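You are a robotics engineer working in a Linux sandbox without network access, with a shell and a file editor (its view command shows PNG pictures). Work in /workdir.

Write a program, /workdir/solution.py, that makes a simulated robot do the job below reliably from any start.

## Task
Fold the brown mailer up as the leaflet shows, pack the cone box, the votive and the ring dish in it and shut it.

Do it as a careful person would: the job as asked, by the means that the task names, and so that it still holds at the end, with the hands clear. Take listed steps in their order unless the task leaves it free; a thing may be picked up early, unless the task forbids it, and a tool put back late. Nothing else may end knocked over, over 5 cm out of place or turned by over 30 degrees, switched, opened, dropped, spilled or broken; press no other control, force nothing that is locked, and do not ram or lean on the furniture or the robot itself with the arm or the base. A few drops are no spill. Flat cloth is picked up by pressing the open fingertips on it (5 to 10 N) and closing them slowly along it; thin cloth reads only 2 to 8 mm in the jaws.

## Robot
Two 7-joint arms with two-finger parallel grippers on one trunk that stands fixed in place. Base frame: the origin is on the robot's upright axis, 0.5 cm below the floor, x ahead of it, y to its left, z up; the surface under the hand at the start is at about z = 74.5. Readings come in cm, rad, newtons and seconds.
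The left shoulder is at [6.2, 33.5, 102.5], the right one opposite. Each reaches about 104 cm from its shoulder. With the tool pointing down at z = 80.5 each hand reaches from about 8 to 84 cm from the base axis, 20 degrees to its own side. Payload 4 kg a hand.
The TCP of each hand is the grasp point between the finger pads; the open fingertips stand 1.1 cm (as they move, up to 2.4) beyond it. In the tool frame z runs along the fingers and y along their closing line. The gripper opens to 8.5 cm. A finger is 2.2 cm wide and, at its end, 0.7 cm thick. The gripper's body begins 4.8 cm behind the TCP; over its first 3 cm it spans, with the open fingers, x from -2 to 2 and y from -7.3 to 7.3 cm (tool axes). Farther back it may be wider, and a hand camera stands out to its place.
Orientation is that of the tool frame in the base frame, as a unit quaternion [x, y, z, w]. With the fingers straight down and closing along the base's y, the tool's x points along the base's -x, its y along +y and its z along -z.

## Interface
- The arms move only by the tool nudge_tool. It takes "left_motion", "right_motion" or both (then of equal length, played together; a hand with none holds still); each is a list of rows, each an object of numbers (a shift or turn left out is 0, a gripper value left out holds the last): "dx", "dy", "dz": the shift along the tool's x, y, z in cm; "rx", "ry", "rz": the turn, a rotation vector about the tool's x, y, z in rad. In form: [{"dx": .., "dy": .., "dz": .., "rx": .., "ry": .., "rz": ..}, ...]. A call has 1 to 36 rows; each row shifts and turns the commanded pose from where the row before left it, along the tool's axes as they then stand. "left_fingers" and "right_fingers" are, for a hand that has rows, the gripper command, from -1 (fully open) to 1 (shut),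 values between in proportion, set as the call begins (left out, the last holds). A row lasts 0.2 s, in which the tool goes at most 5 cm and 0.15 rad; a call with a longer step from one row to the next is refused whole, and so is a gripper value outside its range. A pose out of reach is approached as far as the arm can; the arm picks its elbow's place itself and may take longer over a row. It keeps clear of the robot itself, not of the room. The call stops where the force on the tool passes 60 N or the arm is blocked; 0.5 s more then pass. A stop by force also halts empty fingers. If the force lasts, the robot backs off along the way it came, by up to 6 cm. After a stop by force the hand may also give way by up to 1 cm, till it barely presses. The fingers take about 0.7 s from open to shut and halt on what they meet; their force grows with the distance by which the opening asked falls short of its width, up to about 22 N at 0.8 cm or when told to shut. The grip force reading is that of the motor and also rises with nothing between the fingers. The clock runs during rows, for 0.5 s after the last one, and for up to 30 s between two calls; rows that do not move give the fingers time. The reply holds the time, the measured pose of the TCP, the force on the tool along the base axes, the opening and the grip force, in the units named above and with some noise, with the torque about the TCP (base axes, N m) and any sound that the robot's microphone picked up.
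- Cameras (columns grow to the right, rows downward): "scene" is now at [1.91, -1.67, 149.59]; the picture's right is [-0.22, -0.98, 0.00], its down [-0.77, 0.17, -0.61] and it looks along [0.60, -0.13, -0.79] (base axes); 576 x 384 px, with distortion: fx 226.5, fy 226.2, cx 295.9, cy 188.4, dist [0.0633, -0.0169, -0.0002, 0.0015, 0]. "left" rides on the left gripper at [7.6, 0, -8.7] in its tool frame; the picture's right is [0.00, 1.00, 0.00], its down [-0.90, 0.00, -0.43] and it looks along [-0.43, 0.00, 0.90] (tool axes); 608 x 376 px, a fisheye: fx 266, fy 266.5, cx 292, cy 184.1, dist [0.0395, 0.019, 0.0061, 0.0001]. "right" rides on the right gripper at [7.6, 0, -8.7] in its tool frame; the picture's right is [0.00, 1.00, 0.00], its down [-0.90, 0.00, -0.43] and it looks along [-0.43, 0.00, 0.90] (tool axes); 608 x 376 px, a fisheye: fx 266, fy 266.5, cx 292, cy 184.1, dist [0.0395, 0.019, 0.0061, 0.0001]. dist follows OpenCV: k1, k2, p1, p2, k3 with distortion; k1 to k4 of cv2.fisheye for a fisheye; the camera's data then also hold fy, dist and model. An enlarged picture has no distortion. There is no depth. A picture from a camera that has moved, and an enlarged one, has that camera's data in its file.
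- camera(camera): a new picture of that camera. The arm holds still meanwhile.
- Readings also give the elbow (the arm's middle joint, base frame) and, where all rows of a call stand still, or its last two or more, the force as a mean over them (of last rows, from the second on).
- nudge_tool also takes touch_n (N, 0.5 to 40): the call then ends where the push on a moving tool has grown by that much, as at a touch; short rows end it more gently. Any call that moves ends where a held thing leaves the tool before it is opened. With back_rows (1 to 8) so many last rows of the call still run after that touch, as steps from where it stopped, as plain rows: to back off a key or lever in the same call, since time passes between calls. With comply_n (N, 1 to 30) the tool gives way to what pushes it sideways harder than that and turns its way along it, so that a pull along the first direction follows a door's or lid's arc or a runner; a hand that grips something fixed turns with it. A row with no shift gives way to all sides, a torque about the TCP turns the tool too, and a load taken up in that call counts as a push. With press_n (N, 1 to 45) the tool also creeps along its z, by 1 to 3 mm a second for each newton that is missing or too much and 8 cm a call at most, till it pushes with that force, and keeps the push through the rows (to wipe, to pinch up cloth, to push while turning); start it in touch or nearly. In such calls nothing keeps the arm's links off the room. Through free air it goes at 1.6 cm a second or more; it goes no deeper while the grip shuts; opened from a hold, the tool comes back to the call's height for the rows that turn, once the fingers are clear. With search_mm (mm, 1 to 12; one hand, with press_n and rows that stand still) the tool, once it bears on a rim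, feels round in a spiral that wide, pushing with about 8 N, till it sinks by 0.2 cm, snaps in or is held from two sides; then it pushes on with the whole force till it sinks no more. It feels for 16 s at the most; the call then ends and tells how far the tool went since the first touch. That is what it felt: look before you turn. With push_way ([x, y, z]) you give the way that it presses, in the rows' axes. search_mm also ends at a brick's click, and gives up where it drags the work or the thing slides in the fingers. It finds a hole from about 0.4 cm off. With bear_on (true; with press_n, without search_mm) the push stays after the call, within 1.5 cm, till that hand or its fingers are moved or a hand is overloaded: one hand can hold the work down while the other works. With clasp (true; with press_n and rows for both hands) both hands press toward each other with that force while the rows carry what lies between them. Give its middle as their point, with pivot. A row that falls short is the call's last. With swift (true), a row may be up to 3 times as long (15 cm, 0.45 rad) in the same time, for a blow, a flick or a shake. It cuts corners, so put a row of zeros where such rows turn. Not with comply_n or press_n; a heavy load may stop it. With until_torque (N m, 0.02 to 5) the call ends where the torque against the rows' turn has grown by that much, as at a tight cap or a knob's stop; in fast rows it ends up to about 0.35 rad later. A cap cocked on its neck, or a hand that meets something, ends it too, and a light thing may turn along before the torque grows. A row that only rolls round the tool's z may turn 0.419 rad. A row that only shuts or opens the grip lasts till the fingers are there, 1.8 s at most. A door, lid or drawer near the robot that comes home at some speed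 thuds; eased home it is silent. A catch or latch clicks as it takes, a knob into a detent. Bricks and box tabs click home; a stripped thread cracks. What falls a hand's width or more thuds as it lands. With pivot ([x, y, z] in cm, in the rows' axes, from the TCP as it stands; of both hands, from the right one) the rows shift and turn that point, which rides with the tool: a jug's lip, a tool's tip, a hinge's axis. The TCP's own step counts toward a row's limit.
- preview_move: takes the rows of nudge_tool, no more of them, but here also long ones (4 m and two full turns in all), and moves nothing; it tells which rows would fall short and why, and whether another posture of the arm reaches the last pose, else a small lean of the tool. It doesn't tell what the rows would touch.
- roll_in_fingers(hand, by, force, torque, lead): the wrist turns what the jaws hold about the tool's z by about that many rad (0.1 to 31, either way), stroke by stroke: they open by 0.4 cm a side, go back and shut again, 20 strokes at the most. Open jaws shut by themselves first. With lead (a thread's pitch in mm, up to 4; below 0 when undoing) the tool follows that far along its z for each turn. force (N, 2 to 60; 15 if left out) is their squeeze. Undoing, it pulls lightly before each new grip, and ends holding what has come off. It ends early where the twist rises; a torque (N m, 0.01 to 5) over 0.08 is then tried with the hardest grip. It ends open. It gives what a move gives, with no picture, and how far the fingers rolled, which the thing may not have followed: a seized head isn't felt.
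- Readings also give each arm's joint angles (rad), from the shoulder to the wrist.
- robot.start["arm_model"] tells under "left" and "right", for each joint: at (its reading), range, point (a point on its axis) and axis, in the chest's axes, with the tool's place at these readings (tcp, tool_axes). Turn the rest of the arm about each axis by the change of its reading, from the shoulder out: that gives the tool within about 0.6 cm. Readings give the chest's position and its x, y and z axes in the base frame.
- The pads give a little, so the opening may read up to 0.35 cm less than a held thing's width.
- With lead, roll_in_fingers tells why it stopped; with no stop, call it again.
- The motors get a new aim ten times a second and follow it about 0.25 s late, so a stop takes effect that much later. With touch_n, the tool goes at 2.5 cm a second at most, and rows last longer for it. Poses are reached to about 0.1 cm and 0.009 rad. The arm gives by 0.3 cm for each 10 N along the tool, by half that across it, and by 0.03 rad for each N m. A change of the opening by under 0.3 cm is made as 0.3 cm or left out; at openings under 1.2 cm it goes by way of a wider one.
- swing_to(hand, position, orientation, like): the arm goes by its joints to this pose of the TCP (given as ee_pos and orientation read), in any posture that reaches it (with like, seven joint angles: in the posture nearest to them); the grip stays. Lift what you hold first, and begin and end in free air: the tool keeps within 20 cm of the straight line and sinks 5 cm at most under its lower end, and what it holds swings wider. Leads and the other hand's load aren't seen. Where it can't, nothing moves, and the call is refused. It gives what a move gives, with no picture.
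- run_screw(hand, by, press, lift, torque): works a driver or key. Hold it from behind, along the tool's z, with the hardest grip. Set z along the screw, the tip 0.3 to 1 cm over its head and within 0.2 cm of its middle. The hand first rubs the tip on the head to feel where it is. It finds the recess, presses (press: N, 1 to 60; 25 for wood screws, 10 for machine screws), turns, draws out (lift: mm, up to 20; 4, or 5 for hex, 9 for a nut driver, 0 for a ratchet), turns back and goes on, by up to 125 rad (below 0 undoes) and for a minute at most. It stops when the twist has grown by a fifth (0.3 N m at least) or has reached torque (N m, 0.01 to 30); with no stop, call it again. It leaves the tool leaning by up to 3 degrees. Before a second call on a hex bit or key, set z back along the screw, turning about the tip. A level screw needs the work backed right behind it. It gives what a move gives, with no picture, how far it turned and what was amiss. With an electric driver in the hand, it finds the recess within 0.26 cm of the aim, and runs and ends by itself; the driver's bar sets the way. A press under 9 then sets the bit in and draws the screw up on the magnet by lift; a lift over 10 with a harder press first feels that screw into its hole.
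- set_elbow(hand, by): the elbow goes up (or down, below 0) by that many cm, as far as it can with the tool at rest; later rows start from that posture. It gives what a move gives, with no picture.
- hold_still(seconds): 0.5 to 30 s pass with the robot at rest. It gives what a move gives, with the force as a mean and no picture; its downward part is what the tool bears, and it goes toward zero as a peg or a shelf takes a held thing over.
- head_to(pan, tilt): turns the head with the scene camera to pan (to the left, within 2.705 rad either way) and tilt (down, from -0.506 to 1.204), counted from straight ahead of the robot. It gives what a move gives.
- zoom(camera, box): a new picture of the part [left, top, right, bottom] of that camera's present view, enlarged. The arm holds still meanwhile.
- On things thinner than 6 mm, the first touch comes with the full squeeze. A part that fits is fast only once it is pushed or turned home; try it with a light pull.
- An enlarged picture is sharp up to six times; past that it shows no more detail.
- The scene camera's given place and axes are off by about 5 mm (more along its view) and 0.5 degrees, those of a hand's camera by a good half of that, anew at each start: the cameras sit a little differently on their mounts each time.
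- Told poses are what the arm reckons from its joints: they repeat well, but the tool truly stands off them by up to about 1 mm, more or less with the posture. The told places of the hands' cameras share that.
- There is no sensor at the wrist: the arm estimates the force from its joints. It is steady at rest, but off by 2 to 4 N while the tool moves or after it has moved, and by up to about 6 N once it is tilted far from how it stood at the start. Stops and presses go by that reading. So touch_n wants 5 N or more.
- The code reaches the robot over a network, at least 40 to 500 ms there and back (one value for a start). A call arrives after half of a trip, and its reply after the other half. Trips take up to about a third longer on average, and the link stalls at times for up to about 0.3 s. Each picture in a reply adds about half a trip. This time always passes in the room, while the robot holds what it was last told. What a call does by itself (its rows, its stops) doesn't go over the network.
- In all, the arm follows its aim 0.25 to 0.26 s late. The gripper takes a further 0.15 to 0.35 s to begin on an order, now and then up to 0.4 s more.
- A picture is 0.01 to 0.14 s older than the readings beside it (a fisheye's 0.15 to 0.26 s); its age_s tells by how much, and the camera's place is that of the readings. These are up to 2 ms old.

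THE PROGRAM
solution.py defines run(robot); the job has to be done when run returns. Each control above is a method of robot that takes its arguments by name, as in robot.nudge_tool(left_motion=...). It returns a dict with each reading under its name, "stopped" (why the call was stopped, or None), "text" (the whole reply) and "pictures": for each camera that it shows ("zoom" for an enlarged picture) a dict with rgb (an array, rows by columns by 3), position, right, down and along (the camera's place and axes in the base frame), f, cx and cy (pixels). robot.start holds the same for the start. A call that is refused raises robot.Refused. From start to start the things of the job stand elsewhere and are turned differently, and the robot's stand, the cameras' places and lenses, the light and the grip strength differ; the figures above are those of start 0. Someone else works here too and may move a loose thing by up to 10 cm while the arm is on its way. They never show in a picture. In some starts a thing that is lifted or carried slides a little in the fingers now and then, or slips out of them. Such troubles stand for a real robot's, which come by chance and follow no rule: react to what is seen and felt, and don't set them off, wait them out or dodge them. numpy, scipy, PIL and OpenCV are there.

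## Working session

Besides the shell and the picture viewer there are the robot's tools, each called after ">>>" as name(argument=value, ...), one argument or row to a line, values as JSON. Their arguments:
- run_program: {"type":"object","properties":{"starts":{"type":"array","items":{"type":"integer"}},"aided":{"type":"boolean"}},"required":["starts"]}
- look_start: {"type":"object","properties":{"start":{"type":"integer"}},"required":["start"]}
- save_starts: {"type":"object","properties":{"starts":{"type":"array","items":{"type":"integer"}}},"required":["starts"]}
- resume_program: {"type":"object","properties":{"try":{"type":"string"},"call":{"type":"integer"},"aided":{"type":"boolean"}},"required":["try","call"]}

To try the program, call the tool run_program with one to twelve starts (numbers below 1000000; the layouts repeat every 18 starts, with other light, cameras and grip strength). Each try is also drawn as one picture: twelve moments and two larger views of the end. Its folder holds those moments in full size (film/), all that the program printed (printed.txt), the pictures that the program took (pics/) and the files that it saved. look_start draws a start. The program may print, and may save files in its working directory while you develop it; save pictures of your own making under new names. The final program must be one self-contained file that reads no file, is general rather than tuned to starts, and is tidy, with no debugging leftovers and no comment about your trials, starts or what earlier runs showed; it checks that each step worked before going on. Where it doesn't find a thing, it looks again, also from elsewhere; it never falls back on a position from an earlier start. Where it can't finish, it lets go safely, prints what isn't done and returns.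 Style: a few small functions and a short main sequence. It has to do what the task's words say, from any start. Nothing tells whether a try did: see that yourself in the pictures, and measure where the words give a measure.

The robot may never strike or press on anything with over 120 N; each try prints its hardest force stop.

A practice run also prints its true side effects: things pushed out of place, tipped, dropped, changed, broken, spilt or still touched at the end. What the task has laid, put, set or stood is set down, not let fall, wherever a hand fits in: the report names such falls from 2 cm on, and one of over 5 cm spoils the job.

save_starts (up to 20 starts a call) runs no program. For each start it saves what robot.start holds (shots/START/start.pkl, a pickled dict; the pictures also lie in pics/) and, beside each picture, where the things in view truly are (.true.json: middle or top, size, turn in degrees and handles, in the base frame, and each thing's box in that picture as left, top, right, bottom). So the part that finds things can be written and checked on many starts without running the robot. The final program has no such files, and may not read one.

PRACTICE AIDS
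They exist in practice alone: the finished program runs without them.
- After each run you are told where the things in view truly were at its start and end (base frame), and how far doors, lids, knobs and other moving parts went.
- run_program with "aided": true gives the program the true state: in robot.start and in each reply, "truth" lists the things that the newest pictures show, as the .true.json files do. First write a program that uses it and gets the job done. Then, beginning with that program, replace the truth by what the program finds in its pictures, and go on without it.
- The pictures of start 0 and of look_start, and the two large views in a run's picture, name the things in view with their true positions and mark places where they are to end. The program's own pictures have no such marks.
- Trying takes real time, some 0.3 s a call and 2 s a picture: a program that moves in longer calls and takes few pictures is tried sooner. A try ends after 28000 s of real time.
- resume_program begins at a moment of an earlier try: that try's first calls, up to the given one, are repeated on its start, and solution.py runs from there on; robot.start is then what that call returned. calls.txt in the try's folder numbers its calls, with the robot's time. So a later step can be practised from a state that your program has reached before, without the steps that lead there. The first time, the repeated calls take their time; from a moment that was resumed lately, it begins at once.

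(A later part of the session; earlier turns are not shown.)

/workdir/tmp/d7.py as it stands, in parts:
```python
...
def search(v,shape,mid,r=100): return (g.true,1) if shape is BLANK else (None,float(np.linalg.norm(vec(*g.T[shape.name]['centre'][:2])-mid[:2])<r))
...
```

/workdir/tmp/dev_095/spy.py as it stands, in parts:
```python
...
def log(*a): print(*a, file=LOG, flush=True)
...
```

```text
truly, parts that move: brown mailer left inner wall turns from 90 (shut) to 0 (open) degrees: 0 at the start, 0 to 108.1 on the way, 92.3 at the end; brown mailer left wall top turns from 90 (shut) to 0 (open) degrees: 0 at the start, 0 to 88.3 on the way, 87 at the end; brown mailer left outer wall turns from 90 (shut) to 0 (open) degrees: 0 at the start, 0 to 90.4 on the way, 89.6 at the end; brown mailer left front ear turns from 90 (shut) to 0 (open) degrees: -0 at the start, -4 to 148.8 on the way, 89.5 at the end; brown mailer left back ear turns from 90 (shut) to 0 (open) degrees: 0 at the start, 0 to 155.3 on the way, 89.5 at the end; brown mailer right inner wall turns from 90 (shut) to 0 (open) degrees: 0 at the start, 0 to 120.2 on the way, 96.6 at the end; brown mailer right wall top turns from 90 (shut) to 0 (open) degrees: 0 at the start, 0 to 87.2 on the way, 82.7 at the end; brown mailer left lid wing turns from 90 (shut) to 0 (open) degrees: 0 at the start, 0 to 154.1 on the way, 90.5 at the end
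The mailer is folded, packed and shut.

start 276: the program ran to its end; ended at 1278 s after 575 calls; force stops 0; side effects: none; picture: runs/101_start276/film.png
truly, at the start (base frame, cm): brown mailer middle [39.6, -19.4, 74.7], turned -88.0 degrees; cone box middle [50.7, -41.0, 75.5], turned 99.0 degrees; brown mailer inside top [40.0, -19.4, 74.8], turned -88.0 degrees; votive middle [56.5, 5.1, 75.6], turned 164.0 degrees; ring dish middle [59.7, -38.9, 75.4], turned 136.0 degrees; brown mailer left wall top middle [39.1, -3.4, 74.7], turned to 0.0 degrees (shut 90.0, open 0.0); brown mailer left outer wall middle [39.2, -6.8, 74.7], turned to 0.0 degrees (shut 90.0, open 0.0); brown mailer left inner wall middle [38.9, 0.0, 74.7], turned to 0.0 degrees (shut 90.0, open 0.0); brown mailer left front ear middle [30.1, -7.7, 74.7], turned to -0.0 degrees (shut 90.0, open 0.0); brown mailer left back ear middle [48.3, -7.1, 74.7], turned to 0.0 degrees (shut 90.0, open 0.0); brown mailer right front ear middle [31.0, -31.7, 74.7], turned to -0.0 degrees (shut 90.0, open 0.0); brown mailer right outer wall middle [40.1, -32.0, 74.7], turned to 0.0 degrees (shut 90.0, open 0.0); brown mailer right wall top middle [40.2, -35.4, 74.7], turned to 0.0 degrees (shut 90.0, open 0.0); brown mailer front wall middle [30.5, -19.7, 74.7], turned to 0.0 degrees (shut 90.0, open 0.0); brown mailer right inner wall middle [40.3, -38.7, 74.7], turned to 0.0 degrees (shut 90.0, open 0.0); brown mailer back wall middle [48.8, -19.1, 74.7], turned to -0.0 degrees (shut 90.0, open 0.0)
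truly, at the end (base frame, cm): brown mailer right wall top middle [54.5, -21.2, 80.8], turned to 87.9 degrees (shut 90.0, open 0.0); brown mailer right lid wing middle [54.4, -20.4, 78.3], turned to 90.8 degrees (shut 90.0, open 0.0); brown mailer right outer wall middle [54.5, -21.5, 77.8], turned to 89.6 degrees (shut 90.0, open 0.0); brown mailer right inner wall middle [54.5, -20.8, 77.8], turned to 91.5 degrees (shut 90.0, open 0.0); brown mailer lid middle [53.8, -12.0, 80.6], turned to 91.0 degrees (shut 90.0, open 0.0); brown mailer tuck flap middle [47.9, -12.4, 77.6], turned to 88.6 degrees (shut 90.0, open 0.0); brown mailer front wall middle [47.6, -12.4, 77.7], turned to 89.1 degrees (shut 90.0, open 0.0); brown mailer back wall middle [59.9, -11.5, 77.8], turned to 91.2 degrees (shut 90.0, open 0.0); brown mailer left wall top middle [53.1, -2.7, 80.8], turned to 89.1 degrees (shut 90.0, open 0.0); brown mailer left lid wing middle [53.2, -3.6, 78.3], turned to 91.6 degrees (shut 90.0, open 0.0); brown mailer left inner wall middle [53.2, -3.1, 77.8], turned to 90.2 degrees (shut 90.0, open 0.0); drain pin middle [48.7, 20.3, 77.3], turned -93.0 degrees; brown mailer left outer wall middle [53.1, -2.4, 77.8], turned to 89.5 degrees (shut 90.0, open 0.0); drain pin middle [43.9, 20.5, 77.3], turned -93.0 degrees; thumb nut middle [58.4, 20.3, 75.4], turned 87.0 degrees; pin block middle [43.9, 20.5, 75.6], turned -93.0 degrees
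truly, parts that move: brown mailer left wall top turns from 90 (shut) to 0 (open) degrees: 0 at the start, 0 to 90.5 on the way, 89.1 at the end; brown mailer left outer wall turns from 90 (shut) to 0 (open) degrees: 0 at the start, 0 to 90.4 on the way, 89.5 at the end; brown mailer left inner wall turns from 90 (shut) to 0 (open) degrees: 0 at the start, 0 to 118.4 on the way, 90.2 at the end; brown mailer left front ear turns from 90 (shut) to 0 (open) degrees: -0 at the start, -4 to 148.3 on the way, 89.5 at the end; brown mailer left back ear turns from 90 (shut) to 0 (open) degrees: 0 at the start, 0 to 155.3 on the way, 89.5 at the end; brown mailer right front ear turns from 90 (shut) to 0 (open) degrees: -0 at the start, -4 to 147.1 on the way, 89.5 at the end; brown mailer right outer wall turns from 90 (shut) to 0 (open) degrees: 0 at the start, 0 to 90.4 on the way, 89.6 at the end; brown mailer right wall top turns from 90 (shut) to 0 (open) degrees: 0 at the start, 0 to 91.6 on the way, 87.9 at the end
The mailer is folded, packed and shut.

start 262: the program ran to its end; ended at 1356 s after 587 calls; force stops 0; side effects: none; picture: runs/101_start262/film.png
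truly, at the start (base frame, cm): brown mailer middle [43.6, -22.6, 75.1], turned -116.0 degrees; cone box middle [48.7, -47.8, 75.9], turned 17.0 degrees; brown mailer inside top [44.0, -22.8, 75.2], turned -116.0 degrees; votive middle [66.4, -3.0, 76.0], turned -119.0 degrees; ring dish middle [63.4, -51.0, 75.8], turned 47.0 degrees; brown mailer left front ear middle [40.9, -7.9, 75.1], turned to -0.0 degrees (shut 90.0, open 0.0); brown mailer right inner wall middle [35.0, -40.0, 75.1], turned to 0.0 degrees (shut 90.0, open 0.0); brown mailer right wall top middle [36.5, -37.0, 75.1], turned to 0.0 degrees (shut 90.0, open 0.0); brown mailer right back ear middle [46.4, -37.4, 75.1], turned to 0.0 degrees (shut 90.0, open 0.0); drain pin middle [50.4, 9.1, 77.7], turned -103.0 degrees; brown mailer left wall top middle [50.8, -8.3, 75.1], turned to 0.0 degrees (shut 90.0, open 0.0); brown mailer right outer wall middle [38.0, -34.0, 75.1], turned to 0.0 degrees (shut 90.0, open 0.0); brown mailer left outer wall middle [49.3, -11.3, 75.1], turned to 0.0 degrees (shut 90.0, open 0.0); brown mailer left inner wall middle [52.3, -5.3, 75.1], turned to 0.0 degrees (shut 90.0, open 0.0); brown mailer front wall middle [35.4, -18.5, 75.1], turned to 0.0 degrees (shut 90.0, open 0.0); drain pin middle [55.1, 8.0, 77.7], turned -103.0 degrees
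truly, at the end (base frame, cm): brown mailer right wall top middle [52.0, -20.0, 81.2], turned to 85.3 degrees (shut 90.0, open 0.0); brown mailer right outer wall middle [52.1, -20.3, 78.2], turned to 89.6 degrees (shut 90.0, open 0.0); brown mailer right lid wing middle [51.8, -19.1, 78.7], turned to 93.0 degrees (shut 90.0, open 0.0); brown mailer right inner wall middle [51.9, -19.6, 78.2], turned to 94.0 degrees (shut 90.0, open 0.0); brown mailer lid middle [50.1, -10.9, 80.9], turned to 91.0 degrees (shut 90.0, open 0.0); brown mailer tuck flap middle [44.3, -12.1, 78.0], turned to 88.6 degrees (shut 90.0, open 0.0); brown mailer front wall middle [44.0, -12.2, 78.1], turned to 89.1 degrees (shut 90.0, open 0.0); brown mailer back wall middle [56.0, -9.6, 78.1], turned to 91.3 degrees (shut 90.0, open 0.0); brown mailer left wall top middle [48.1, -1.8, 81.2], turned to 86.7 degrees (shut 90.0, open 0.0); drain pin middle [50.4, 9.1, 77.7], turned -103.0 degrees; brown mailer left lid wing middle [48.4, -2.8, 78.7], turned to 93.2 degrees (shut 90.0, open 0.0); planter core middle [47.0, 17.5, 77.1], turned 77.0 degrees; brown mailer left inner wall middle [48.2, -2.2, 78.2], turned to 92.7 degrees (shut 90.0, open 0.0); drain pin middle [55.1, 8.0, 77.7], turned -103.0 degrees; brown mailer left outer wall middle [48.1, -1.5, 78.2], turned to 89.6 degrees (shut 90.0, open 0.0); planter core middle [54.8, 15.8, 77.1], turned 77.0 degrees
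truly, parts that move: brown mailer left front ear turns from 90 (shut) to 0 (open) degrees: -0 at the start, -2.9 to 148.6 on the way, 89.5 at the end; brown mailer right inner wall turns from 90 (shut) to 0 (open) degrees: 0 at the start, 0 to 121 on the way, 94 at the end; brown mailer right wall top turns from 90 (shut) to 0 (open) degrees: 0 at the start, 0 to 90.2 on the way, 85.3 at the end; brown mailer right back ear turns from 90 (shut) to 0 (open) degrees: 0 at the start, 0 to 156.3 on the way, 89.5 at the end; brown mailer left wall top turns from 90 (shut) to 0 (open) degrees: 0 at the start, 0 to 88.1 on the way, 86.7 at the end; brown mailer right outer wall turns from 90 (shut) to 0 (open) degrees: 0 at the start, 0 to 90.4 on the way, 89.6 at the end; brown mailer left outer wall turns from 90 (shut) to 0 (open) degrees: 0 at the start, 0 to 90.4 on the way, 89.6 at the end; brown mailer left inner wall turns from 90 (shut) to 0 (open) degrees: 0 at the start, 0 to 110.6 on the way, 92.7 at the end
The mailer is folded, packed and shut.

start 235: the program ran to its end; ended at 1373 s after 586 calls; force stops 0; side effects: none; picture: runs/101_start235/film.png
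truly, at the start (base frame, cm): brown mailer middle [36.2, -20.2, 73.7], turned -128.0 degrees; cone box middle [62.1, -47.1, 74.6], turned -87.0 degrees; brown mailer inside top [36.5, -20.5, 73.9], turned -128.0 degrees; votive middle [62.3, -8.5, 74.7], turned -137.0 degrees; ring dish middle [40.0, -49.4, 74.5], turned 12.0 degrees; brown mailer left front ear middle [36.3, -5.2, 73.7], turned to -0.0 degrees (shut 90.0, open 0.0); brown mailer left wall top middle [46.0, -7.5, 73.7], turned to 0.0 degrees (shut 90.0, open 0.0); brown mailer left outer wall middle [43.9, -10.2, 73.7], turned to 0.0 degrees (shut 90.0, open 0.0); brown mailer left inner wall middle [48.0, -4.9, 73.7], turned to 0.0 degrees (shut 90.0, open 0.0); drain pin middle [44.1, 13.1, 76.4], turned -99.0 degrees; brown mailer right lid wing middle [44.2, -39.9, 73.7], turned to 0.0 degrees (shut 90.0, open 0.0); drain pin middle [48.9, 12.4, 76.4], turned -99.0 degrees; brown mailer front wall middle [28.9, -14.6, 73.7], turned to 0.0 degrees (shut 90.0, open 0.0); brown mailer right back ear middle [36.0, -35.3, 73.7], turned to 0.0 degrees (shut 90.0, open 0.0); pin block middle [48.9, 12.4, 74.7], turned -99.0 degrees; drain pin middle [53.6, 11.7, 76.4], turned -99.0 degrees
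truly, at the end (base frame, cm): brown mailer right wall top middle [49.8, -19.1, 79.9], turned to 83.7 degrees (shut 90.0, open 0.0); brown mailer right outer wall middle [49.8, -19.5, 76.8], turned to 89.6 degrees (shut 90.0, open 0.0); brown mailer right lid wing middle [49.7, -18.2, 77.3], turned to 93.8 degrees (shut 90.0, open 0.0); brown mailer right inner wall middle [49.7, -18.8, 76.9], turned to 95.6 degrees (shut 90.0, open 0.0); brown mailer lid middle [48.8, -9.9, 79.6], turned to 90.9 degrees (shut 90.0, open 0.0); brown mailer front wall middle [42.6, -10.6, 76.8], turned to 89.1 degrees (shut 90.0, open 0.0); brown mailer tuck flap middle [42.9, -10.6, 76.7], turned to 88.7 degrees (shut 90.0, open 0.0); brown mailer back wall middle [54.8, -9.2, 76.8], turned to 91.3 degrees (shut 90.0, open 0.0); drain pin middle [44.1, 13.1, 76.4], turned -99.0 degrees; drain pin middle [48.9, 12.4, 76.4], turned -99.0 degrees; brown mailer left wall top middle [47.7, -0.7, 79.8], turned to 92.4 degrees (shut 90.0, open 0.0); drain pin middle [53.6, 11.7, 76.4], turned -99.0 degrees; brown mailer left lid wing middle [47.8, -1.6, 77.3], turned to 91.9 degrees (shut 90.0, open 0.0); pin block middle [48.9, 12.4, 74.7], turned -99.0 degrees; planter core middle [48.0, 20.1, 75.8], turned 81.0 degrees; brown mailer left inner wall middle [47.8, -1.1, 76.8], turned to 86.9 degrees (shut 90.0, open 0.0)
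truly, parts that move: brown mailer left front ear turns from 90 (shut) to 0 (open) degrees: -0 at the start, -5.8 to 149.7 on the way, 89.5 at the end; brown mailer left wall top turns from 90 (shut) to 0 (open) degrees: 0 at the start, 0 to 93.9 on the way, 92.4 at the end; brown mailer left outer wall turns from 90 (shut) to 0 (open) degrees: 0 at the start, 0 to 90.4 on the way, 89.6 at the end; brown mailer left inner wall turns from 90 (shut) to 0 (open) degrees: 0 at the start, 0 to 122.3 on the way, 86.9 at the end; brown mailer right lid wing turns from 90 (shut) to 0 (open) degrees: 0 at the start, -0.7 to 160.2 on the way, 93.8 at the end; brown mailer front wall turns from 90 (shut) to 0 (open) degrees: 0 at the start, 0 to 137.5 on the way, 89.1 at the end; brown mailer right back ear turns from 90 (shut) to 0 (open) degrees: 0 at the start, 0 to 155.1 on the way, 89.5 at the end; brown mailer left back ear turns from 90 (shut) to 0 (open) degrees: 0 at the start, 0 to 157 on the way, 89.5 at the end
The mailer is folded, packed and shut.

start 229: the program ran to its end; ended at 1486 s after 605 calls; force stops 0; side effects: none; picture: runs/101_start229/film.png
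truly, at the start (base frame, cm): brown mailer middle [55.6, 1.9, 75.0], turned -97.0 degrees; cone box middle [63.1, -28.3, 75.8], turned 76.0 degrees; brown mailer inside top [55.9, 1.9, 75.1], turned -97.0 degrees; votive middle [72.9, 19.2, 75.9], turned 92.0 degrees; ring dish middle [72.1, -23.5, 75.7], turned 87.0 degrees; brown mailer left front ear middle [48.1, 15.0, 75.0], turned to -0.0 degrees (shut 90.0, open 0.0); brown mailer left wall top middle [57.6, 17.8, 75.0], turned to 0.0 degrees (shut 90.0, open 0.0); brown mailer left outer wall middle [57.2, 14.5, 75.0], turned to 0.0 degrees (shut 90.0, open 0.0); brown mailer left inner wall middle [58.1, 21.1, 75.0], turned to 0.0 degrees (shut 90.0, open 0.0); brown mailer right inner wall middle [53.0, -17.3, 75.0], turned to 0.0 degrees (shut 90.0, open 0.0); drain pin middle [46.3, 32.4, 77.6], turned -76.0 degrees; drain pin middle [51.0, 33.6, 77.6], turned -76.0 degrees; brown mailer right wall top middle [53.5, -14.0, 75.0], turned to 0.0 degrees (shut 90.0, open 0.0); drain pin middle [55.6, 34.7, 77.6], turned -76.0 degrees; pin block middle [51.0, 33.6, 75.9], turned -76.0 degrees; brown mailer right outer wall middle [53.9, -10.6, 75.0], turned to 0.0 degrees (shut 90.0, open 0.0)
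truly, at the end (base frame, cm): brown mailer middle [53.7, -4.2, 75.0], turned -87.0 degrees; brown mailer left wall top middle [53.1, 5.0, 81.1], turned to 88.9 degrees (shut 90.0, open 0.0); brown mailer left outer wall middle [53.1, 5.4, 78.1], turned to 89.5 degrees (shut 90.0, open 0.0); brown mailer left lid wing middle [53.2, 4.1, 78.6], turned to 92.3 degrees (shut 90.0, open 0.0); brown mailer left inner wall middle [53.1, 4.7, 78.1], turned to 90.5 degrees (shut 90.0, open 0.0); brown mailer lid middle [53.7, -4.2, 80.9], turned to 91.0 degrees (shut 90.0, open 0.0); brown mailer front wall middle [47.5, -4.6, 78.0], turned to 89.1 degrees (shut 90.0, open 0.0); brown mailer tuck flap middle [47.8, -4.6, 77.9], turned to 88.6 degrees (shut 90.0, open 0.0); brown mailer back wall middle [59.8, -3.8, 78.1], turned to 91.3 degrees (shut 90.0, open 0.0); brown mailer right wall top middle [54.2, -13.5, 81.1], turned to 85.8 degrees (shut 90.0, open 0.0); brown mailer right lid wing middle [54.2, -12.5, 78.6], turned to 94.1 degrees (shut 90.0, open 0.0); brown mailer right outer wall middle [54.2, -13.8, 78.1], turned to 89.6 degrees (shut 90.0, open 0.0); brown mailer right inner wall middle [54.2, -13.1, 78.1], turned to 93.5 degrees (shut 90.0, open 0.0); drain pin middle [46.3, 32.4, 77.6], turned -76.0 degrees; drain pin middle [51.0, 33.6, 77.6], turned -76.0 degrees; pin block middle [51.0, 33.6, 75.9], turned -76.0 degrees
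truly, parts that move: brown mailer left front ear turns from 90 (shut) to 0 (open) degrees: -0 at the start, -4.1 to 149.2 on the way, 89.5 at the end; brown mailer left wall top turns from 90 (shut) to 0 (open) degrees: 0 at the start, 0 to 90.2 on the way, 88.9 at the end; brown mailer left outer wall turns from 90 (shut) to 0 (open) degrees: 0 at the start, 0 to 90.4 on the way, 89.5 at the end; brown mailer left inner wall turns from 90 (shut) to 0 (open) degrees: 0 at the start, 0 to 108.6 on the way, 90.5 at the end; brown mailer right inner wall turns from 90 (shut) to 0 (open) degrees: 0 at the start, 0 to 119.7 on the way, 93.5 at the end; brown mailer right wall top turns from 90 (shut) to 0 (open) degrees: 0 at the start, 0 to 92.4 on the way, 85.8 at the end; brown mailer right outer wall turns from 90 (shut) to 0 (open) degrees: 0 at the start, 0 to 90.4 on the way, 89.6 at the end; brown mailer back wall turns from 90 (shut) to 0 (open) degrees: -0 at the start, -0 to 92.2 on the way, 91.3 at the end
The mailer is folded, packed and shut.

start 231: the program ran to its end; ended at 1471 s after 567 calls; force stops 0; side effects: none; picture: runs/101_start231/film.png
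truly, at the start (base frame, cm): brown mailer middle [51.7, -11.8, 74.1], turned -74.0 degrees; cone box middle [54.5, -42.1, 74.9], turned 21.0 degrees; brown mailer inside top [52.1, -11.7, 74.2], turned -74.0 degrees; votive middle [72.7, 12.3, 75.0], turned 80.0 degrees; ring dish middle [71.7, -36.3, 74.8], turned -153.0 degrees; drain pin middle [56.8, 21.0, 76.7], turned -91.0 degrees; brown mailer left inner wall middle [46.4, 6.9, 74.1], turned to 0.0 degrees (shut 90.0, open 0.0); brown mailer left back ear middle [57.1, 2.2, 74.1], turned to 0.0 degrees (shut 90.0, open 0.0); drain pin middle [61.6, 20.9, 76.7], turned -91.0 degrees; brown mailer left wall top middle [47.3, 3.7, 74.1], turned to 0.0 degrees (shut 90.0, open 0.0); brown mailer left outer wall middle [48.2, 0.4, 74.1], turned to 0.0 degrees (shut 90.0, open 0.0); pin block middle [61.6, 20.9, 75.0], turned -91.0 degrees; drain pin middle [66.4, 20.8, 76.7], turned -91.0 degrees; brown mailer left lid wing middle [66.4, 3.6, 74.1], turned to 0.0 degrees (shut 90.0, open 0.0); planter core middle [51.7, 28.6, 76.1], turned 89.0 degrees; planter core middle [59.7, 28.4, 76.1], turned 89.0 degrees
truly, at the end (base frame, cm): brown mailer left wall top middle [53.3, 4.3, 80.3], turned to 80.1 degrees (shut 90.0, open 0.0); brown mailer left lid wing middle [53.4, 3.5, 77.7], turned to 90.9 degrees (shut 90.0, open 0.0); brown mailer left outer wall middle [53.3, 4.7, 77.2], turned to 89.6 degrees (shut 90.0, open 0.0); brown mailer left inner wall middle [53.3, 4.0, 77.3], turned to 99.1 degrees (shut 90.0, open 0.0); brown mailer lid middle [54.3, -4.9, 80.0], turned to 91.0 degrees (shut 90.0, open 0.0); brown mailer front wall middle [48.1, -5.5, 77.1], turned to 89.1 degrees (shut 90.0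, open 0.0); brown mailer tuck flap middle [48.4, -5.5, 77.0], turned to 88.6 degrees (shut 90.0, open 0.0); drain pin middle [56.8, 21.0, 76.7], turned -91.0 degrees; brown mailer back wall middle [60.3, -4.3, 77.2], turned to 91.3 degrees (shut 90.0, open 0.0); drain pin middle [61.6, 20.9, 76.7], turned -91.0 degrees; pin block middle [61.6, 20.9, 75.0], turned -91.0 degrees; drain pin middle [66.4, 20.8, 76.7], turned -91.0 degrees; brown mailer right wall top middle [55.2, -14.1, 80.2], turned to 88.0 degrees (shut 90.0, open 0.0); planter core middle [51.7, 28.6, 76.1], turned 89.0 degrees; brown mailer right lid wing middle [55.1, -13.2, 77.7], turned to 92.6 degrees (shut 90.0, open 0.0); brown mailer right inner wall middle [55.1, -13.7, 77.2], turned to 91.3 degrees (shut 90.0, open 0.0)
truly, parts that move: brown mailer left inner wall turns from 90 (shut) to 0 (open) degrees: 0 at the start, 0 to 134.2 on the way, 99.1 at the end; brown mailer left back ear turns from 90 (shut) to 0 (open) degrees: 0 at the start, 0 to 156.5 on the way, 89.5 at the end; brown mailer left wall top turns from 90 (shut) to 0 (open) degrees: 0 at the start, 0 to 81.4 on the way, 80.1 at the end; brown mailer left outer wall turns from 90 (shut) to 0 (open) degrees: 0 at the start, 0 to 90.5 on the way, 89.6 at the end; brown mailer left lid wing turns from 90 (shut) to 0 (open) degrees: 0 at the start, 0 to 153.9 on the way, 90.9 at the end; brown mailer left front ear turns from 90 (shut) to 0 (open) degrees: -0 at the start, -0.6 to 149.2 on the way, 89.5 at the end; brown mailer right front ear turns from 90 (shut) to 0 (open) degrees: -0 at the start, -0.6 to 147.9 on the way, 89.5 at the end; brown mailer right inner wall turns from 90 (shut) to 0 (open) degrees: 0 at the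 start, 0 to 122 on the way, 91.3 at the end
The mailer is folded, packed and shut.
```

```bash
cd /workdir; dev/e 101 | cut -c1-300; for d in runs/10[01]_start*; do echo -n "$(grep -c click $d/log.txt)/$(grep -o click $d/log.txt | wc -l) "; done
```

```text
206:  fw=89 lwt=91 rwt=85 l=90.9 tf=89 cone=-3.7,0.2,1.3t0 ring=2.7,-4.1,1.3t0 voti=3.0,4.0,1.5t0 |  | pk 3 th 0 tabs 2 minroom -0.9 STOOP;STOOP;
224:  lwt=90 rwt=88 fw=89 l=90.9 tf=89 ring=7.2,-5.8,1.4t1 voti=2.5,4.1,1.4t0 cone=1.3,-2.5,1.6t1 |   AGAIN fold_front_wall left; | pk 3 th 0 tabs 2 minroom -1.9 STOOP;
229:  lwt=89 rwt=86 fw=89 l=91.0 tf=89 ring=2.2,-4.2,1.2t0 voti=2.4,4.2,1.4t0 cone=-3.5,0.0,1.3t0 |  | pk 4 th 0 tabs 2 minroom 0.2 
231:  lwt=80 rwt=88 fw=89 l=91.0 tf=89 ring=2.1,-4.5,1.2t0 voti=2.0,4.3,1.4t0 cone=-3.3,0.1,1.3t0 |  | pk 3 th 0 tabs 3 minroom 0.4 
235:  fw=89 lwt=92 rwt=84 l=90.9 tf=89 ring=2.6,-4.3,1.3t0 voti=2.7,4.4,1.7t4 cone=-2.9,-0.1,1.5t2 |   AGAIN fold_front_wall left; | pk 3 th 0 tabs 2 minroom 0.5 
242:  fw=89 lwt=92 rwt=86 l=90.9 tf=89 cone=-3.0,-0.1,1.3t0 ring=2.6,-4.3,1.3t0 voti=2.7,4.3,1.4t0 |  | pk 3 th 0 tabs 2 minroom -1.4 STOOP;STOOP;
258:  lwt=87 rwt=83 fw=89 l=90.9 tf=89 ring=2.7,-4.2,1.3t0 cone=-3.5,0.2,1.4t0 voti=3.0,3.9,1.5t0 |  | pk 3 th 0 tabs 2 minroom 0.9 
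260:  fw=89 lwt=82 rwt=89 l=91.0 tf=89 cone=-3.7,0.4,1.4t0 ring=2.2,-4.2,1.3t0 voti=2.3,4.4,1.5t0 |   AGAIN fold_front_wall left; | pk 3 th 0 tabs 3 minroom -1.0 STOOP;
262:  fw=89 lwt=87 rwt=85 l=91.0 tf=89 ring=2.5,-4.3,1.3t0 voti=2.2,4.4,1.5t0 cone=-3.6,0.3,1.4t0 |  | pk 5 th 0 tabs 2 minroom 0.3 
276:  fw=89 lwt=89 rwt=88 l=91.0 tf=89 cone=-3.8,0.3,1.3t0 ring=2.0,-4.1,1.2t0 voti=2.2,4.4,1.4t0 |  | pk 4 th 0 tabs 2 minroom 1.1 
278:  lwt=91 rwt=84 fw=89 l=91.0 tf=89 ring=2.8,-4.5,1.2t0 voti=2.3,4.3,1.4t0 cone=-3.2,0.2,1.3t0 |   AGAIN fold_front_wall left;  AGAIN fold_front_wall left; | pk 3 th 0 tabs 2 minroom -1.4 STOOP;STOOP;
2/4 0/0 2/4 2/4 2/4 2/4 1/2 2/4 2/4 2/4 2/4 2/4 2/4 2/4 2/4 2/4 2/4 2/4 2/4 2/4 2/4 2/4 2/4 
```

```bash
cd /workdir; awk '/hold_down P/{f=1} f{print} /fold_front_ear/{if(f)exit}' runs/101_start278/log.txt | grep -v "crease\|pry S" | cut -c1-150
```

```text
40 hold_down P r[3.5,2.6,1.0]w0.00/21 F[-4,-10,44]
  pin [-0.02  0.02  0.  ]
   room 0.7 2 [ 0.36  0.59 -0.96  2.01  0.58  0.71 -1.35] 
46 pry  l[-11.3,2.0,1.0]w0.00/25 F[-1,-1,-1]
47 pry  l[-14.2,2.0,0.7]w0.00/25 F[0,2,0]
48 pry T l[-14.2,2.0,0.1]w0.00/25 F[0,1,-1]
49 pry  l[-13.3,2.0,0.1]w0.00/21 F[-5,3,1]
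50 pry  l[-13.3,2.0,0.1]w0.00/21 F[-5,1,3]
  edge 0.01 z -0.04 bite 0.15 missing 13.4
51 pry  l[-13.3,2.0,0.1]w0.00/21 F[-12,2,3]
  edge 0.01 z -0.03 bite 0.65 missing 5.7
52 pry  l[-13.3,2.0,0.1]w0.00/21 F[-16,2,4]
  edge -0.00 z -0.03 bite 0.93 missing 2.4
53 pry  l[-13.3,2.0,0.1]w0.00/21 F[-17,2,4]
  edge -0.00 z -0.03 bite 1.05 missing 0.8
54 pry  l[-9.4,2.0,5.0]w0.00/25 F[-1,2,0] M=0.5,0.0,0.2y-1t0
55 pry W l[-9.9,1.9,5.0]w0.00/25 F[-1,2,0] r[3.5,2.6,1.0]w0.00/21 F[1,-6,41] M=0.2,0.0,0.2y-1t0
56 pry  l[-14.2,2.0,2.0]w0.00/25 F[-1,-0,-1]
  check [1. 1. 1. 1.]
  AGAIN fold_front_wall left
   room 1.4 1 [ 0.37  0.58 -0.92  1.99  0.54  0.7  -1.29] 
65 pry  l[-11.2,2.0,1.0]w0.00/25 F[-2,1,-2]
66 pry  l[-14.2,2.0,0.7]w0.00/25 F[-2,1,0]
67 pry T l[-14.2,2.0,0.1]w0.00/25 F[-2,1,-0]
68 pry  l[-13.4,2.0,0.1]w0.00/21 F[-3,2,2]
69 pry  l[-13.4,2.0,0.1]w0.00/21 F[-2,1,4]
  edge 0.00 z -0.02 bite 0.15 missing 17.3
70 pry  l[-13.4,2.0,0.1]w0.00/21 F[-9,0,5]
  edge 0.01 z -0.02 bite 0.65 missing 10.8
71 pry  l[-13.4,2.0,0.1]w0.00/21 F[-16,1,8]
  edge -0.00 z -0.01 bite 1.15 missing 3.9
72 pry  l[-13.4,2.0,0.1]w0.00/21 F[-19,1,9]
  edge -0.00 z -0.01 bite 1.34 missing 0.9
73 pry  l[-9.1,2.0,4.9]w0.00/25 F[-2,-0,0] M=0.5,0.2,0.2y0t0
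74 pry W l[-9.5,1.9,4.9]w0.00/25 F[-2,-0,0] r[3.3,2.6,1.0]w0.00/21 F[5,-8,42] M=0.2,0.2,0.2y0t0
75 pry  l[-14.3,2.0,2.0]w0.00/24 F[-1,1,2]
  check [1. 1. 1. 1.]
  AGAIN fold_front_wall left
   room 2.2 1 [ 0.37  0.57 -0.89  1.98  0.51  0.7  -1.24] 
84 pry  l[-11.2,2.1,1.0]w0.00/25 F[-0,0,-1]
85 pry  l[-14.2,2.0,0.8]w0.00/25 F[-1,1,-1]
86 pry T l[-14.3,2.0,0.1]w0.00/25 F[-1,1,-0]
87 pry  l[-13.4,2.0,0.2]w0.00/21 F[-3,2,-0] M=0.0,0.2,0.2y0t0
88 pry  l[-13.4,1.9,0.1]w0.00/21 F[-5,1,3]
  edge 0.01 z -0.01 bite 0.15 missing 13.9
89 pry  l[-13.4,2.0,0.1]w0.00/21 F[-12,0,3]
  edge -0.00 z -0.01 bite 0.65 missing 7.1
90 pry  l[-13.4,2.0,0.1]w0.00/21 F[-16,2,7]
  edge 0.01 z 0.00 bite 1.01 missing 2.4
91 pry  l[-13.4,2.0,0.1]w0.00/22 F[-18,2,7]
  edge -0.01 z -0.03 bite 1.13 missing 0.7
92 pry  l[-10.1,2.1,5.4]w0.00/21 F[-16,2,15] fw=61 M=0.0,0.2,0.2y-1t0
93 pry W l[-10.2,2.1,5.5]w0.00/22 F[-16,2,15] r[3.0,2.6,1.0]w0.00/22 F[5,-8,42]
94 pry  l[-14.2,2.0,2.0]w0.00/25 F[-0,1,1] fw=31
  check [-1. -1. -1. -1.]
   room 1.0 1 [ 0.23  0.51 -1.02  2.14  0.78  0.79 -1.44] 
102 fold_front_ear S l[-10.5,11.7,11.1]w0.00/24 F[-1,0,1] M=0.0,0.0,0.2y-1t0
```

```bash
cd /workdir; cat > tmp/p1.py <<'EOF'
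import glob,re
for d in sorted(glob.glob('/workdir/runs/10[01]_start*')+glob.glob('/workdir/runs/091_start*')):
    s=open(d+'/log.txt').read(); s=s[s.index('hold_down P'):]; s=s[:s.index('fold_front_ear')]
    for t in s.split('pry T')[1:]:
        L=t.split('\n'); E=[l for l in L if 'edge' in l]; P=[l for l in L if re.match(r'\d+ pry',l)]; w=[i for i,l in enumerate(P) if 'pry W' in l][0]
        F=lambda l:re.search(r'F\[.*?\]',l)[0]
        print(d[-12:], 'OK ' if re.search(r'fw=\d\d',P[w-1]) else 'BAD', 'T',L[0].split('w')[0],F(L[0]),'e1',P[0].split()[2].split('w')[0],F(P[0]),'|',E[-1].strip(),F(P[w-2]),len(E), 'M' if 'M=' in ''.join(P[:w]) else '')
EOF
python3 tmp/p1.py
```

```text
091_start110 OK  T  l[-14.2,2.0,-0.6] F[1,-0,-1] e1 l[-13.3,2.1,-0.1] F[-1,1,-1] | edge -0.12 z -0.07 bite 1.61 missing -1.1 F[-18,0,3] 6 M
091_start124 OK  T  l[-14.1,2.0,0.2] F[-0,0,-0] e1 l[-13.3,1.9,0.2] F[-3,0,-0] | edge -0.02 z 0.01 bite 1.74 missing 0.3 F[-17,1,-0] 6 M
091_start125 OK  T  l[-14.1,2.0,0.1] F[-0,-0,-0] e1 l[-13.4,2.0,0.2] F[-2,0,0] | edge -0.10 z -0.00 bite 1.44 missing 0.0 F[-17,1,8] 5 M
091_start127 OK  T  l[-14.2,2.0,0.1] F[0,2,-0] e1 l[-13.3,2.1,0.1] F[-3,1,-1] | edge -0.02 z 0.02 bite 1.17 missing -0.3 F[-18,2,9] 5 M
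091_start129 OK  T  l[-14.2,2.1,0.1] F[-4,3,1] e1 l[-13.4,1.9,0.2] F[-4,3,-1] | edge -0.08 z 0.03 bite 1.60 missing 0.6 F[-19,2,5] 5 M
091_start130 OK  T  l[-14.1,1.9,0.1] F[0,-1,-0] e1 l[-13.3,2.1,0.2] F[-1,0,1] | edge -0.04 z 0.01 bite 1.31 missing -2.7 F[-19,3,9] 5 M
091_start131 BAD T  l[-14.1,2.0,0.1] F[-0,-0,1] e1 l[-13.4,2.1,0.2] F[-3,-0,2] | edge -0.03 z -0.01 bite 1.36 missing 0.5 F[-17,2,9] 5 M
091_start131 OK  T  l[-14.3,2.0,0.1] F[-1,-0,1] e1 l[-13.4,2.1,0.1] F[-3,1,1] | edge -0.00 z 0.03 bite 1.36 missing 0.5 F[-18,2,9] 5 M
091_start133 OK  T  l[-14.1,1.9,0.1] F[0,2,2] e1 l[-13.3,2.0,0.1] F[-3,1,-1] | edge -0.08 z -0.01 bite 1.64 missing -1.3 F[-19,4,8] 6 M
091_start136 OK  T  l[-14.2,1.9,0.1] F[-1,1,1] e1 l[-13.4,2.1,0.2] F[-3,-0,-0] | edge 0.01 z -0.01 bite 1.08 missing 0.9 F[-15,2,8] 4 M
091_start137 OK  T  l[-14.1,1.9,-0.6] F[1,0,2] e1 l[-13.3,1.9,-0.2] F[-1,2,1] | edge -0.12 z -0.09 bite 1.37 missing -1.6 F[-16,4,1] 5 M
091_start137 OK  T  l[-14.1,2.0,-0.6] F[1,1,2] e1 l[-13.1,2.0,-0.2] F[1,1,2] | edge -0.86 z -0.03 bite 2.13 missing 1.3 F[-14,3,5] 6 
/091_start80 OK  T  l[-14.2,2.0,0.1] F[1,2,-1] e1 l[-13.3,1.9,0.2] F[-4,0,2] | edge 0.01 z 0.01 bite 1.02 missing 0.2 F[-17,3,8] 4 M
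/091_start88 BAD T  l[-14.1,2.0,0.2] F[-0,-2,-0] e1 l[-13.3,2.0,0.2] F[-2,-1,-1] | edge -0.08 z 0.03 bite 1.92 missing 0.0 F[-16,1,0] 6 M
/091_start88 OK  T  l[-14.1,2.0,0.2] F[-1,-1,-1] e1 l[-13.3,2.0,0.2] F[-2,-2,-0] | edge -0.01 z 0.01 bite 1.94 missing 0.1 F[-18,-3,0] 7 M
100_start204 OK  T  l[-14.3,1.9,0.1] F[1,-1,-0] e1 l[-13.3,2.0,0.2] F[-0,-1,-0] | edge -0.02 z -0.00 bite 1.56 missing 0.8 F[-16,2,5] 5 M
100_start206 OK  T  l[-14.1,2.0,0.2] F[4,-1,-2] e1 l[-13.4,2.1,0.2] F[-1,-0,-1] | edge -0.02 z -0.03 bite 1.25 missing 1.0 F[-16,2,6] 4 M
100_start208 OK  T  l[-14.1,2.0,0.2] F[-1,1,-0] e1 l[-13.3,2.0,0.2] F[-3,0,-2] | edge -0.08 z 0.01 bite 1.50 missing -1.6 F[-20,-0,6] 5 M
100_start217 OK  T  l[-14.2,2.0,0.1] F[-1,-0,4] e1 l[-13.3,2.0,0.2] F[-3,1,1] | edge 0.01 z -0.03 bite 1.16 missing 0.5 F[-17,3,9] 5 M
100_start218 OK  T  l[-14.2,2.1,-0.6] F[-0,-1,3] e1 l[-13.3,2.0,-0.3] F[-3,-2,2] | edge -0.05 z -0.23 bite 1.56 missing 0.8 F[-18,-0,5] 5 M
100_start222 BAD T  l[-14.1,2.0,0.1] F[1,-1,0] e1 l[-13.4,2.0,0.2] F[-2,-0,0] | edge -0.06 z 0.01 bite 1.63 missing 0.8 F[-17,3,7] 5 M
100_start224 BAD T  l[-14.2,2.0,0.1] F[-0,-0,1] e1 l[-13.3,2.0,0.1] F[-2,0,1] | edge -0.02 z 0.02 bite 1.01 missing 0.9 F[-17,0,7] 3 M
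100_start224 OK  T  l[-14.2,2.0,0.1] F[0,1,1] e1 l[-13.3,2.0,0.2] F[-2,1,-0] | edge 0.00 z 0.00 bite 1.14 missing 1.0 F[-17,2,8] 4 M
100_start226 OK  T  l[-14.3,1.9,0.2] F[-4,-0,1] e1 l[-13.2,2.1,0.2] F[-3,0,1] | edge -0.14 z -0.04 bite 1.40 missing 0.2 F[-19,1,10] 5 M
100_start232 OK  T  l[-14.3,1.9,0.1] F[-1,-1,-0] e1 l[-13.2,2.0,0.2] F[-3,-2,0] | edge -0.05 z 0.03 bite 1.78 missing 1.1 F[-19,-1,1] 6 M
100_start240 OK  T  l[-14.2,2.0,0.1] F[0,-2,0] e1 l[-13.3,2.0,0.1] F[-5,-1,-1] | edge -0.01 z 0.00 bite 1.21 missing 1.4 F[-17,-2,2] 4 M
100_start242 OK  T  l[-14.2,2.0,0.1] F[2,1,1] e1 l[-13.3,2.0,0.1] F[-2,0,2] | edge -0.01 z -0.04 bite 1.26 missing 1.0 F[-14,-0,8] 4 M
100_start244 OK  T  l[-14.2,2.0,0.1] F[-3,-0,2] e1 l[-13.4,2.0,0.1] F[-5,-0,1] | edge -0.19 z 0.03 bite 1.55 missing 1.2 F[-18,-1,6] 5 M
101_start206 OK  T  l[-14.1,1.9,0.2] F[0,-2,-0] e1 l[-13.3,2.0,0.2] F[2,-2,-1] | edge 0.00 z 0.01 bite 1.22 missing 0.3 F[-16,0,7] 4 M
101_start224 BAD T  l[-14.2,2.0,0.1] F[2,1,-1] e1 l[-13.3,1.9,0.2] F[-2,1,-1] | edge 0.02 z -0.02 bite 0.98 missing 0.2 F[-15,2,7] 4 M
101_start224 OK  T  l[-14.1,2.0,0.1] F[-0,1,1] e1 l[-13.3,2.0,0.2] F[-3,1,1] | edge 0.00 z 0.01 bite 1.18 missing -0.1 F[-17,2,9] 4 M
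101_start229 OK  T  l[-14.2,2.0,0.1] F[1,2,-0] e1 l[-13.4,2.0,0.1] F[-1,1,-1] | edge -0.04 z 0.02 bite 1.47 missing 1.0 F[-16,-0,10] 4 M
101_start231 OK  T  l[-14.3,1.9,-0.6] F[1,-0,0] e1 l[-13.3,1.9,-0.2] F[2,0,1] | edge -0.21 z -0.03 bite 2.04 missing 1.2 F[-16,0,3] 6 M
101_start235 BAD T  l[-14.2,2.0,0.1] F[-0,1,-1] e1 l[-13.3,2.0,0.2] F[-2,1,-1] | edge -0.01 z -0.01 bite 1.19 missing 1.3 F[-16,2,9] 4 M
101_start235 OK  T  l[-14.2,2.0,0.1] F[0,-1,-1] e1 l[-13.4,2.0,0.1] F[-2,2,0] | edge -0.02 z -0.00 bite 1.01 missing 1.3 F[-16,3,9] 3 
101_start242 OK  T  l[-14.1,2.0,0.1] F[1,-1,1] e1 l[-13.4,2.0,0.2] F[0,-0,-0] | edge 0.00 z 0.01 bite 1.27 missing 1.4 F[-14,0,8] 4 M
101_start258 OK  T  l[-14.2,2.0,0.4] F[1,-0,1] e1 l[-13.4,2.0,0.2] F[-2,-2,-0] | edge -0.09 z -0.06 bite 1.57 missing -0.4 F[-17,3,2] 5 M
101_start260 BAD T  l[-14.2,2.0,0.2] F[-1,-0,-1] e1 l[-13.3,2.0,0.2] F[-3,0,1] | edge 0.00 z -0.03 bite 1.06 missing 0.8 F[-16,0,7] 4 M
101_start260 OK  T  l[-14.2,2.0,0.2] F[1,1,0] e1 l[-13.3,2.0,0.2] F[-1,-2,0] | edge 0.01 z 0.01 bite 1.10 missing 0.6 F[-16,1,8] 4 M
101_start262 OK  T  l[-14.2,2.0,0.1] F[-0,-0,-1] e1 l[-13.3,2.1,0.2] F[-4,0,-1] | edge -0.06 z 0.01 bite 1.35 missing -1.3 F[-20,3,8] 5 M
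101_start276 OK  T  l[-14.2,2.0,0.1] F[1,-0,1] e1 l[-13.4,2.0,0.2] F[-3,1,0] | edge -0.10 z 0.01 bite 1.65 missing -0.8 F[-18,2,6] 6 M
101_start278 BAD T  l[-14.2,2.0,0.1] F[0,1,-1] e1 l[-13.3,2.0,0.1] F[-5,3,1] | edge -0.00 z -0.03 bite 1.05 missing 0.8 F[-17,2,4] 4 M
101_start278 BAD T  l[-14.2,2.0,0.1] F[-2,1,-0] e1 l[-13.4,2.0,0.1] F[-3,2,2] | edge -0.00 z -0.01 bite 1.34 missing 0.9 F[-19,1,9] 4 M
101_start278 OK  T  l[-14.3,2.0,0.1] F[-1,1,-0] e1 l[-13.4,2.0,0.2] F[-3,2,-0] | edge -0.01 z -0.03 bite 1.13 missing 0.7 F[-18,2,7] 4 M
```

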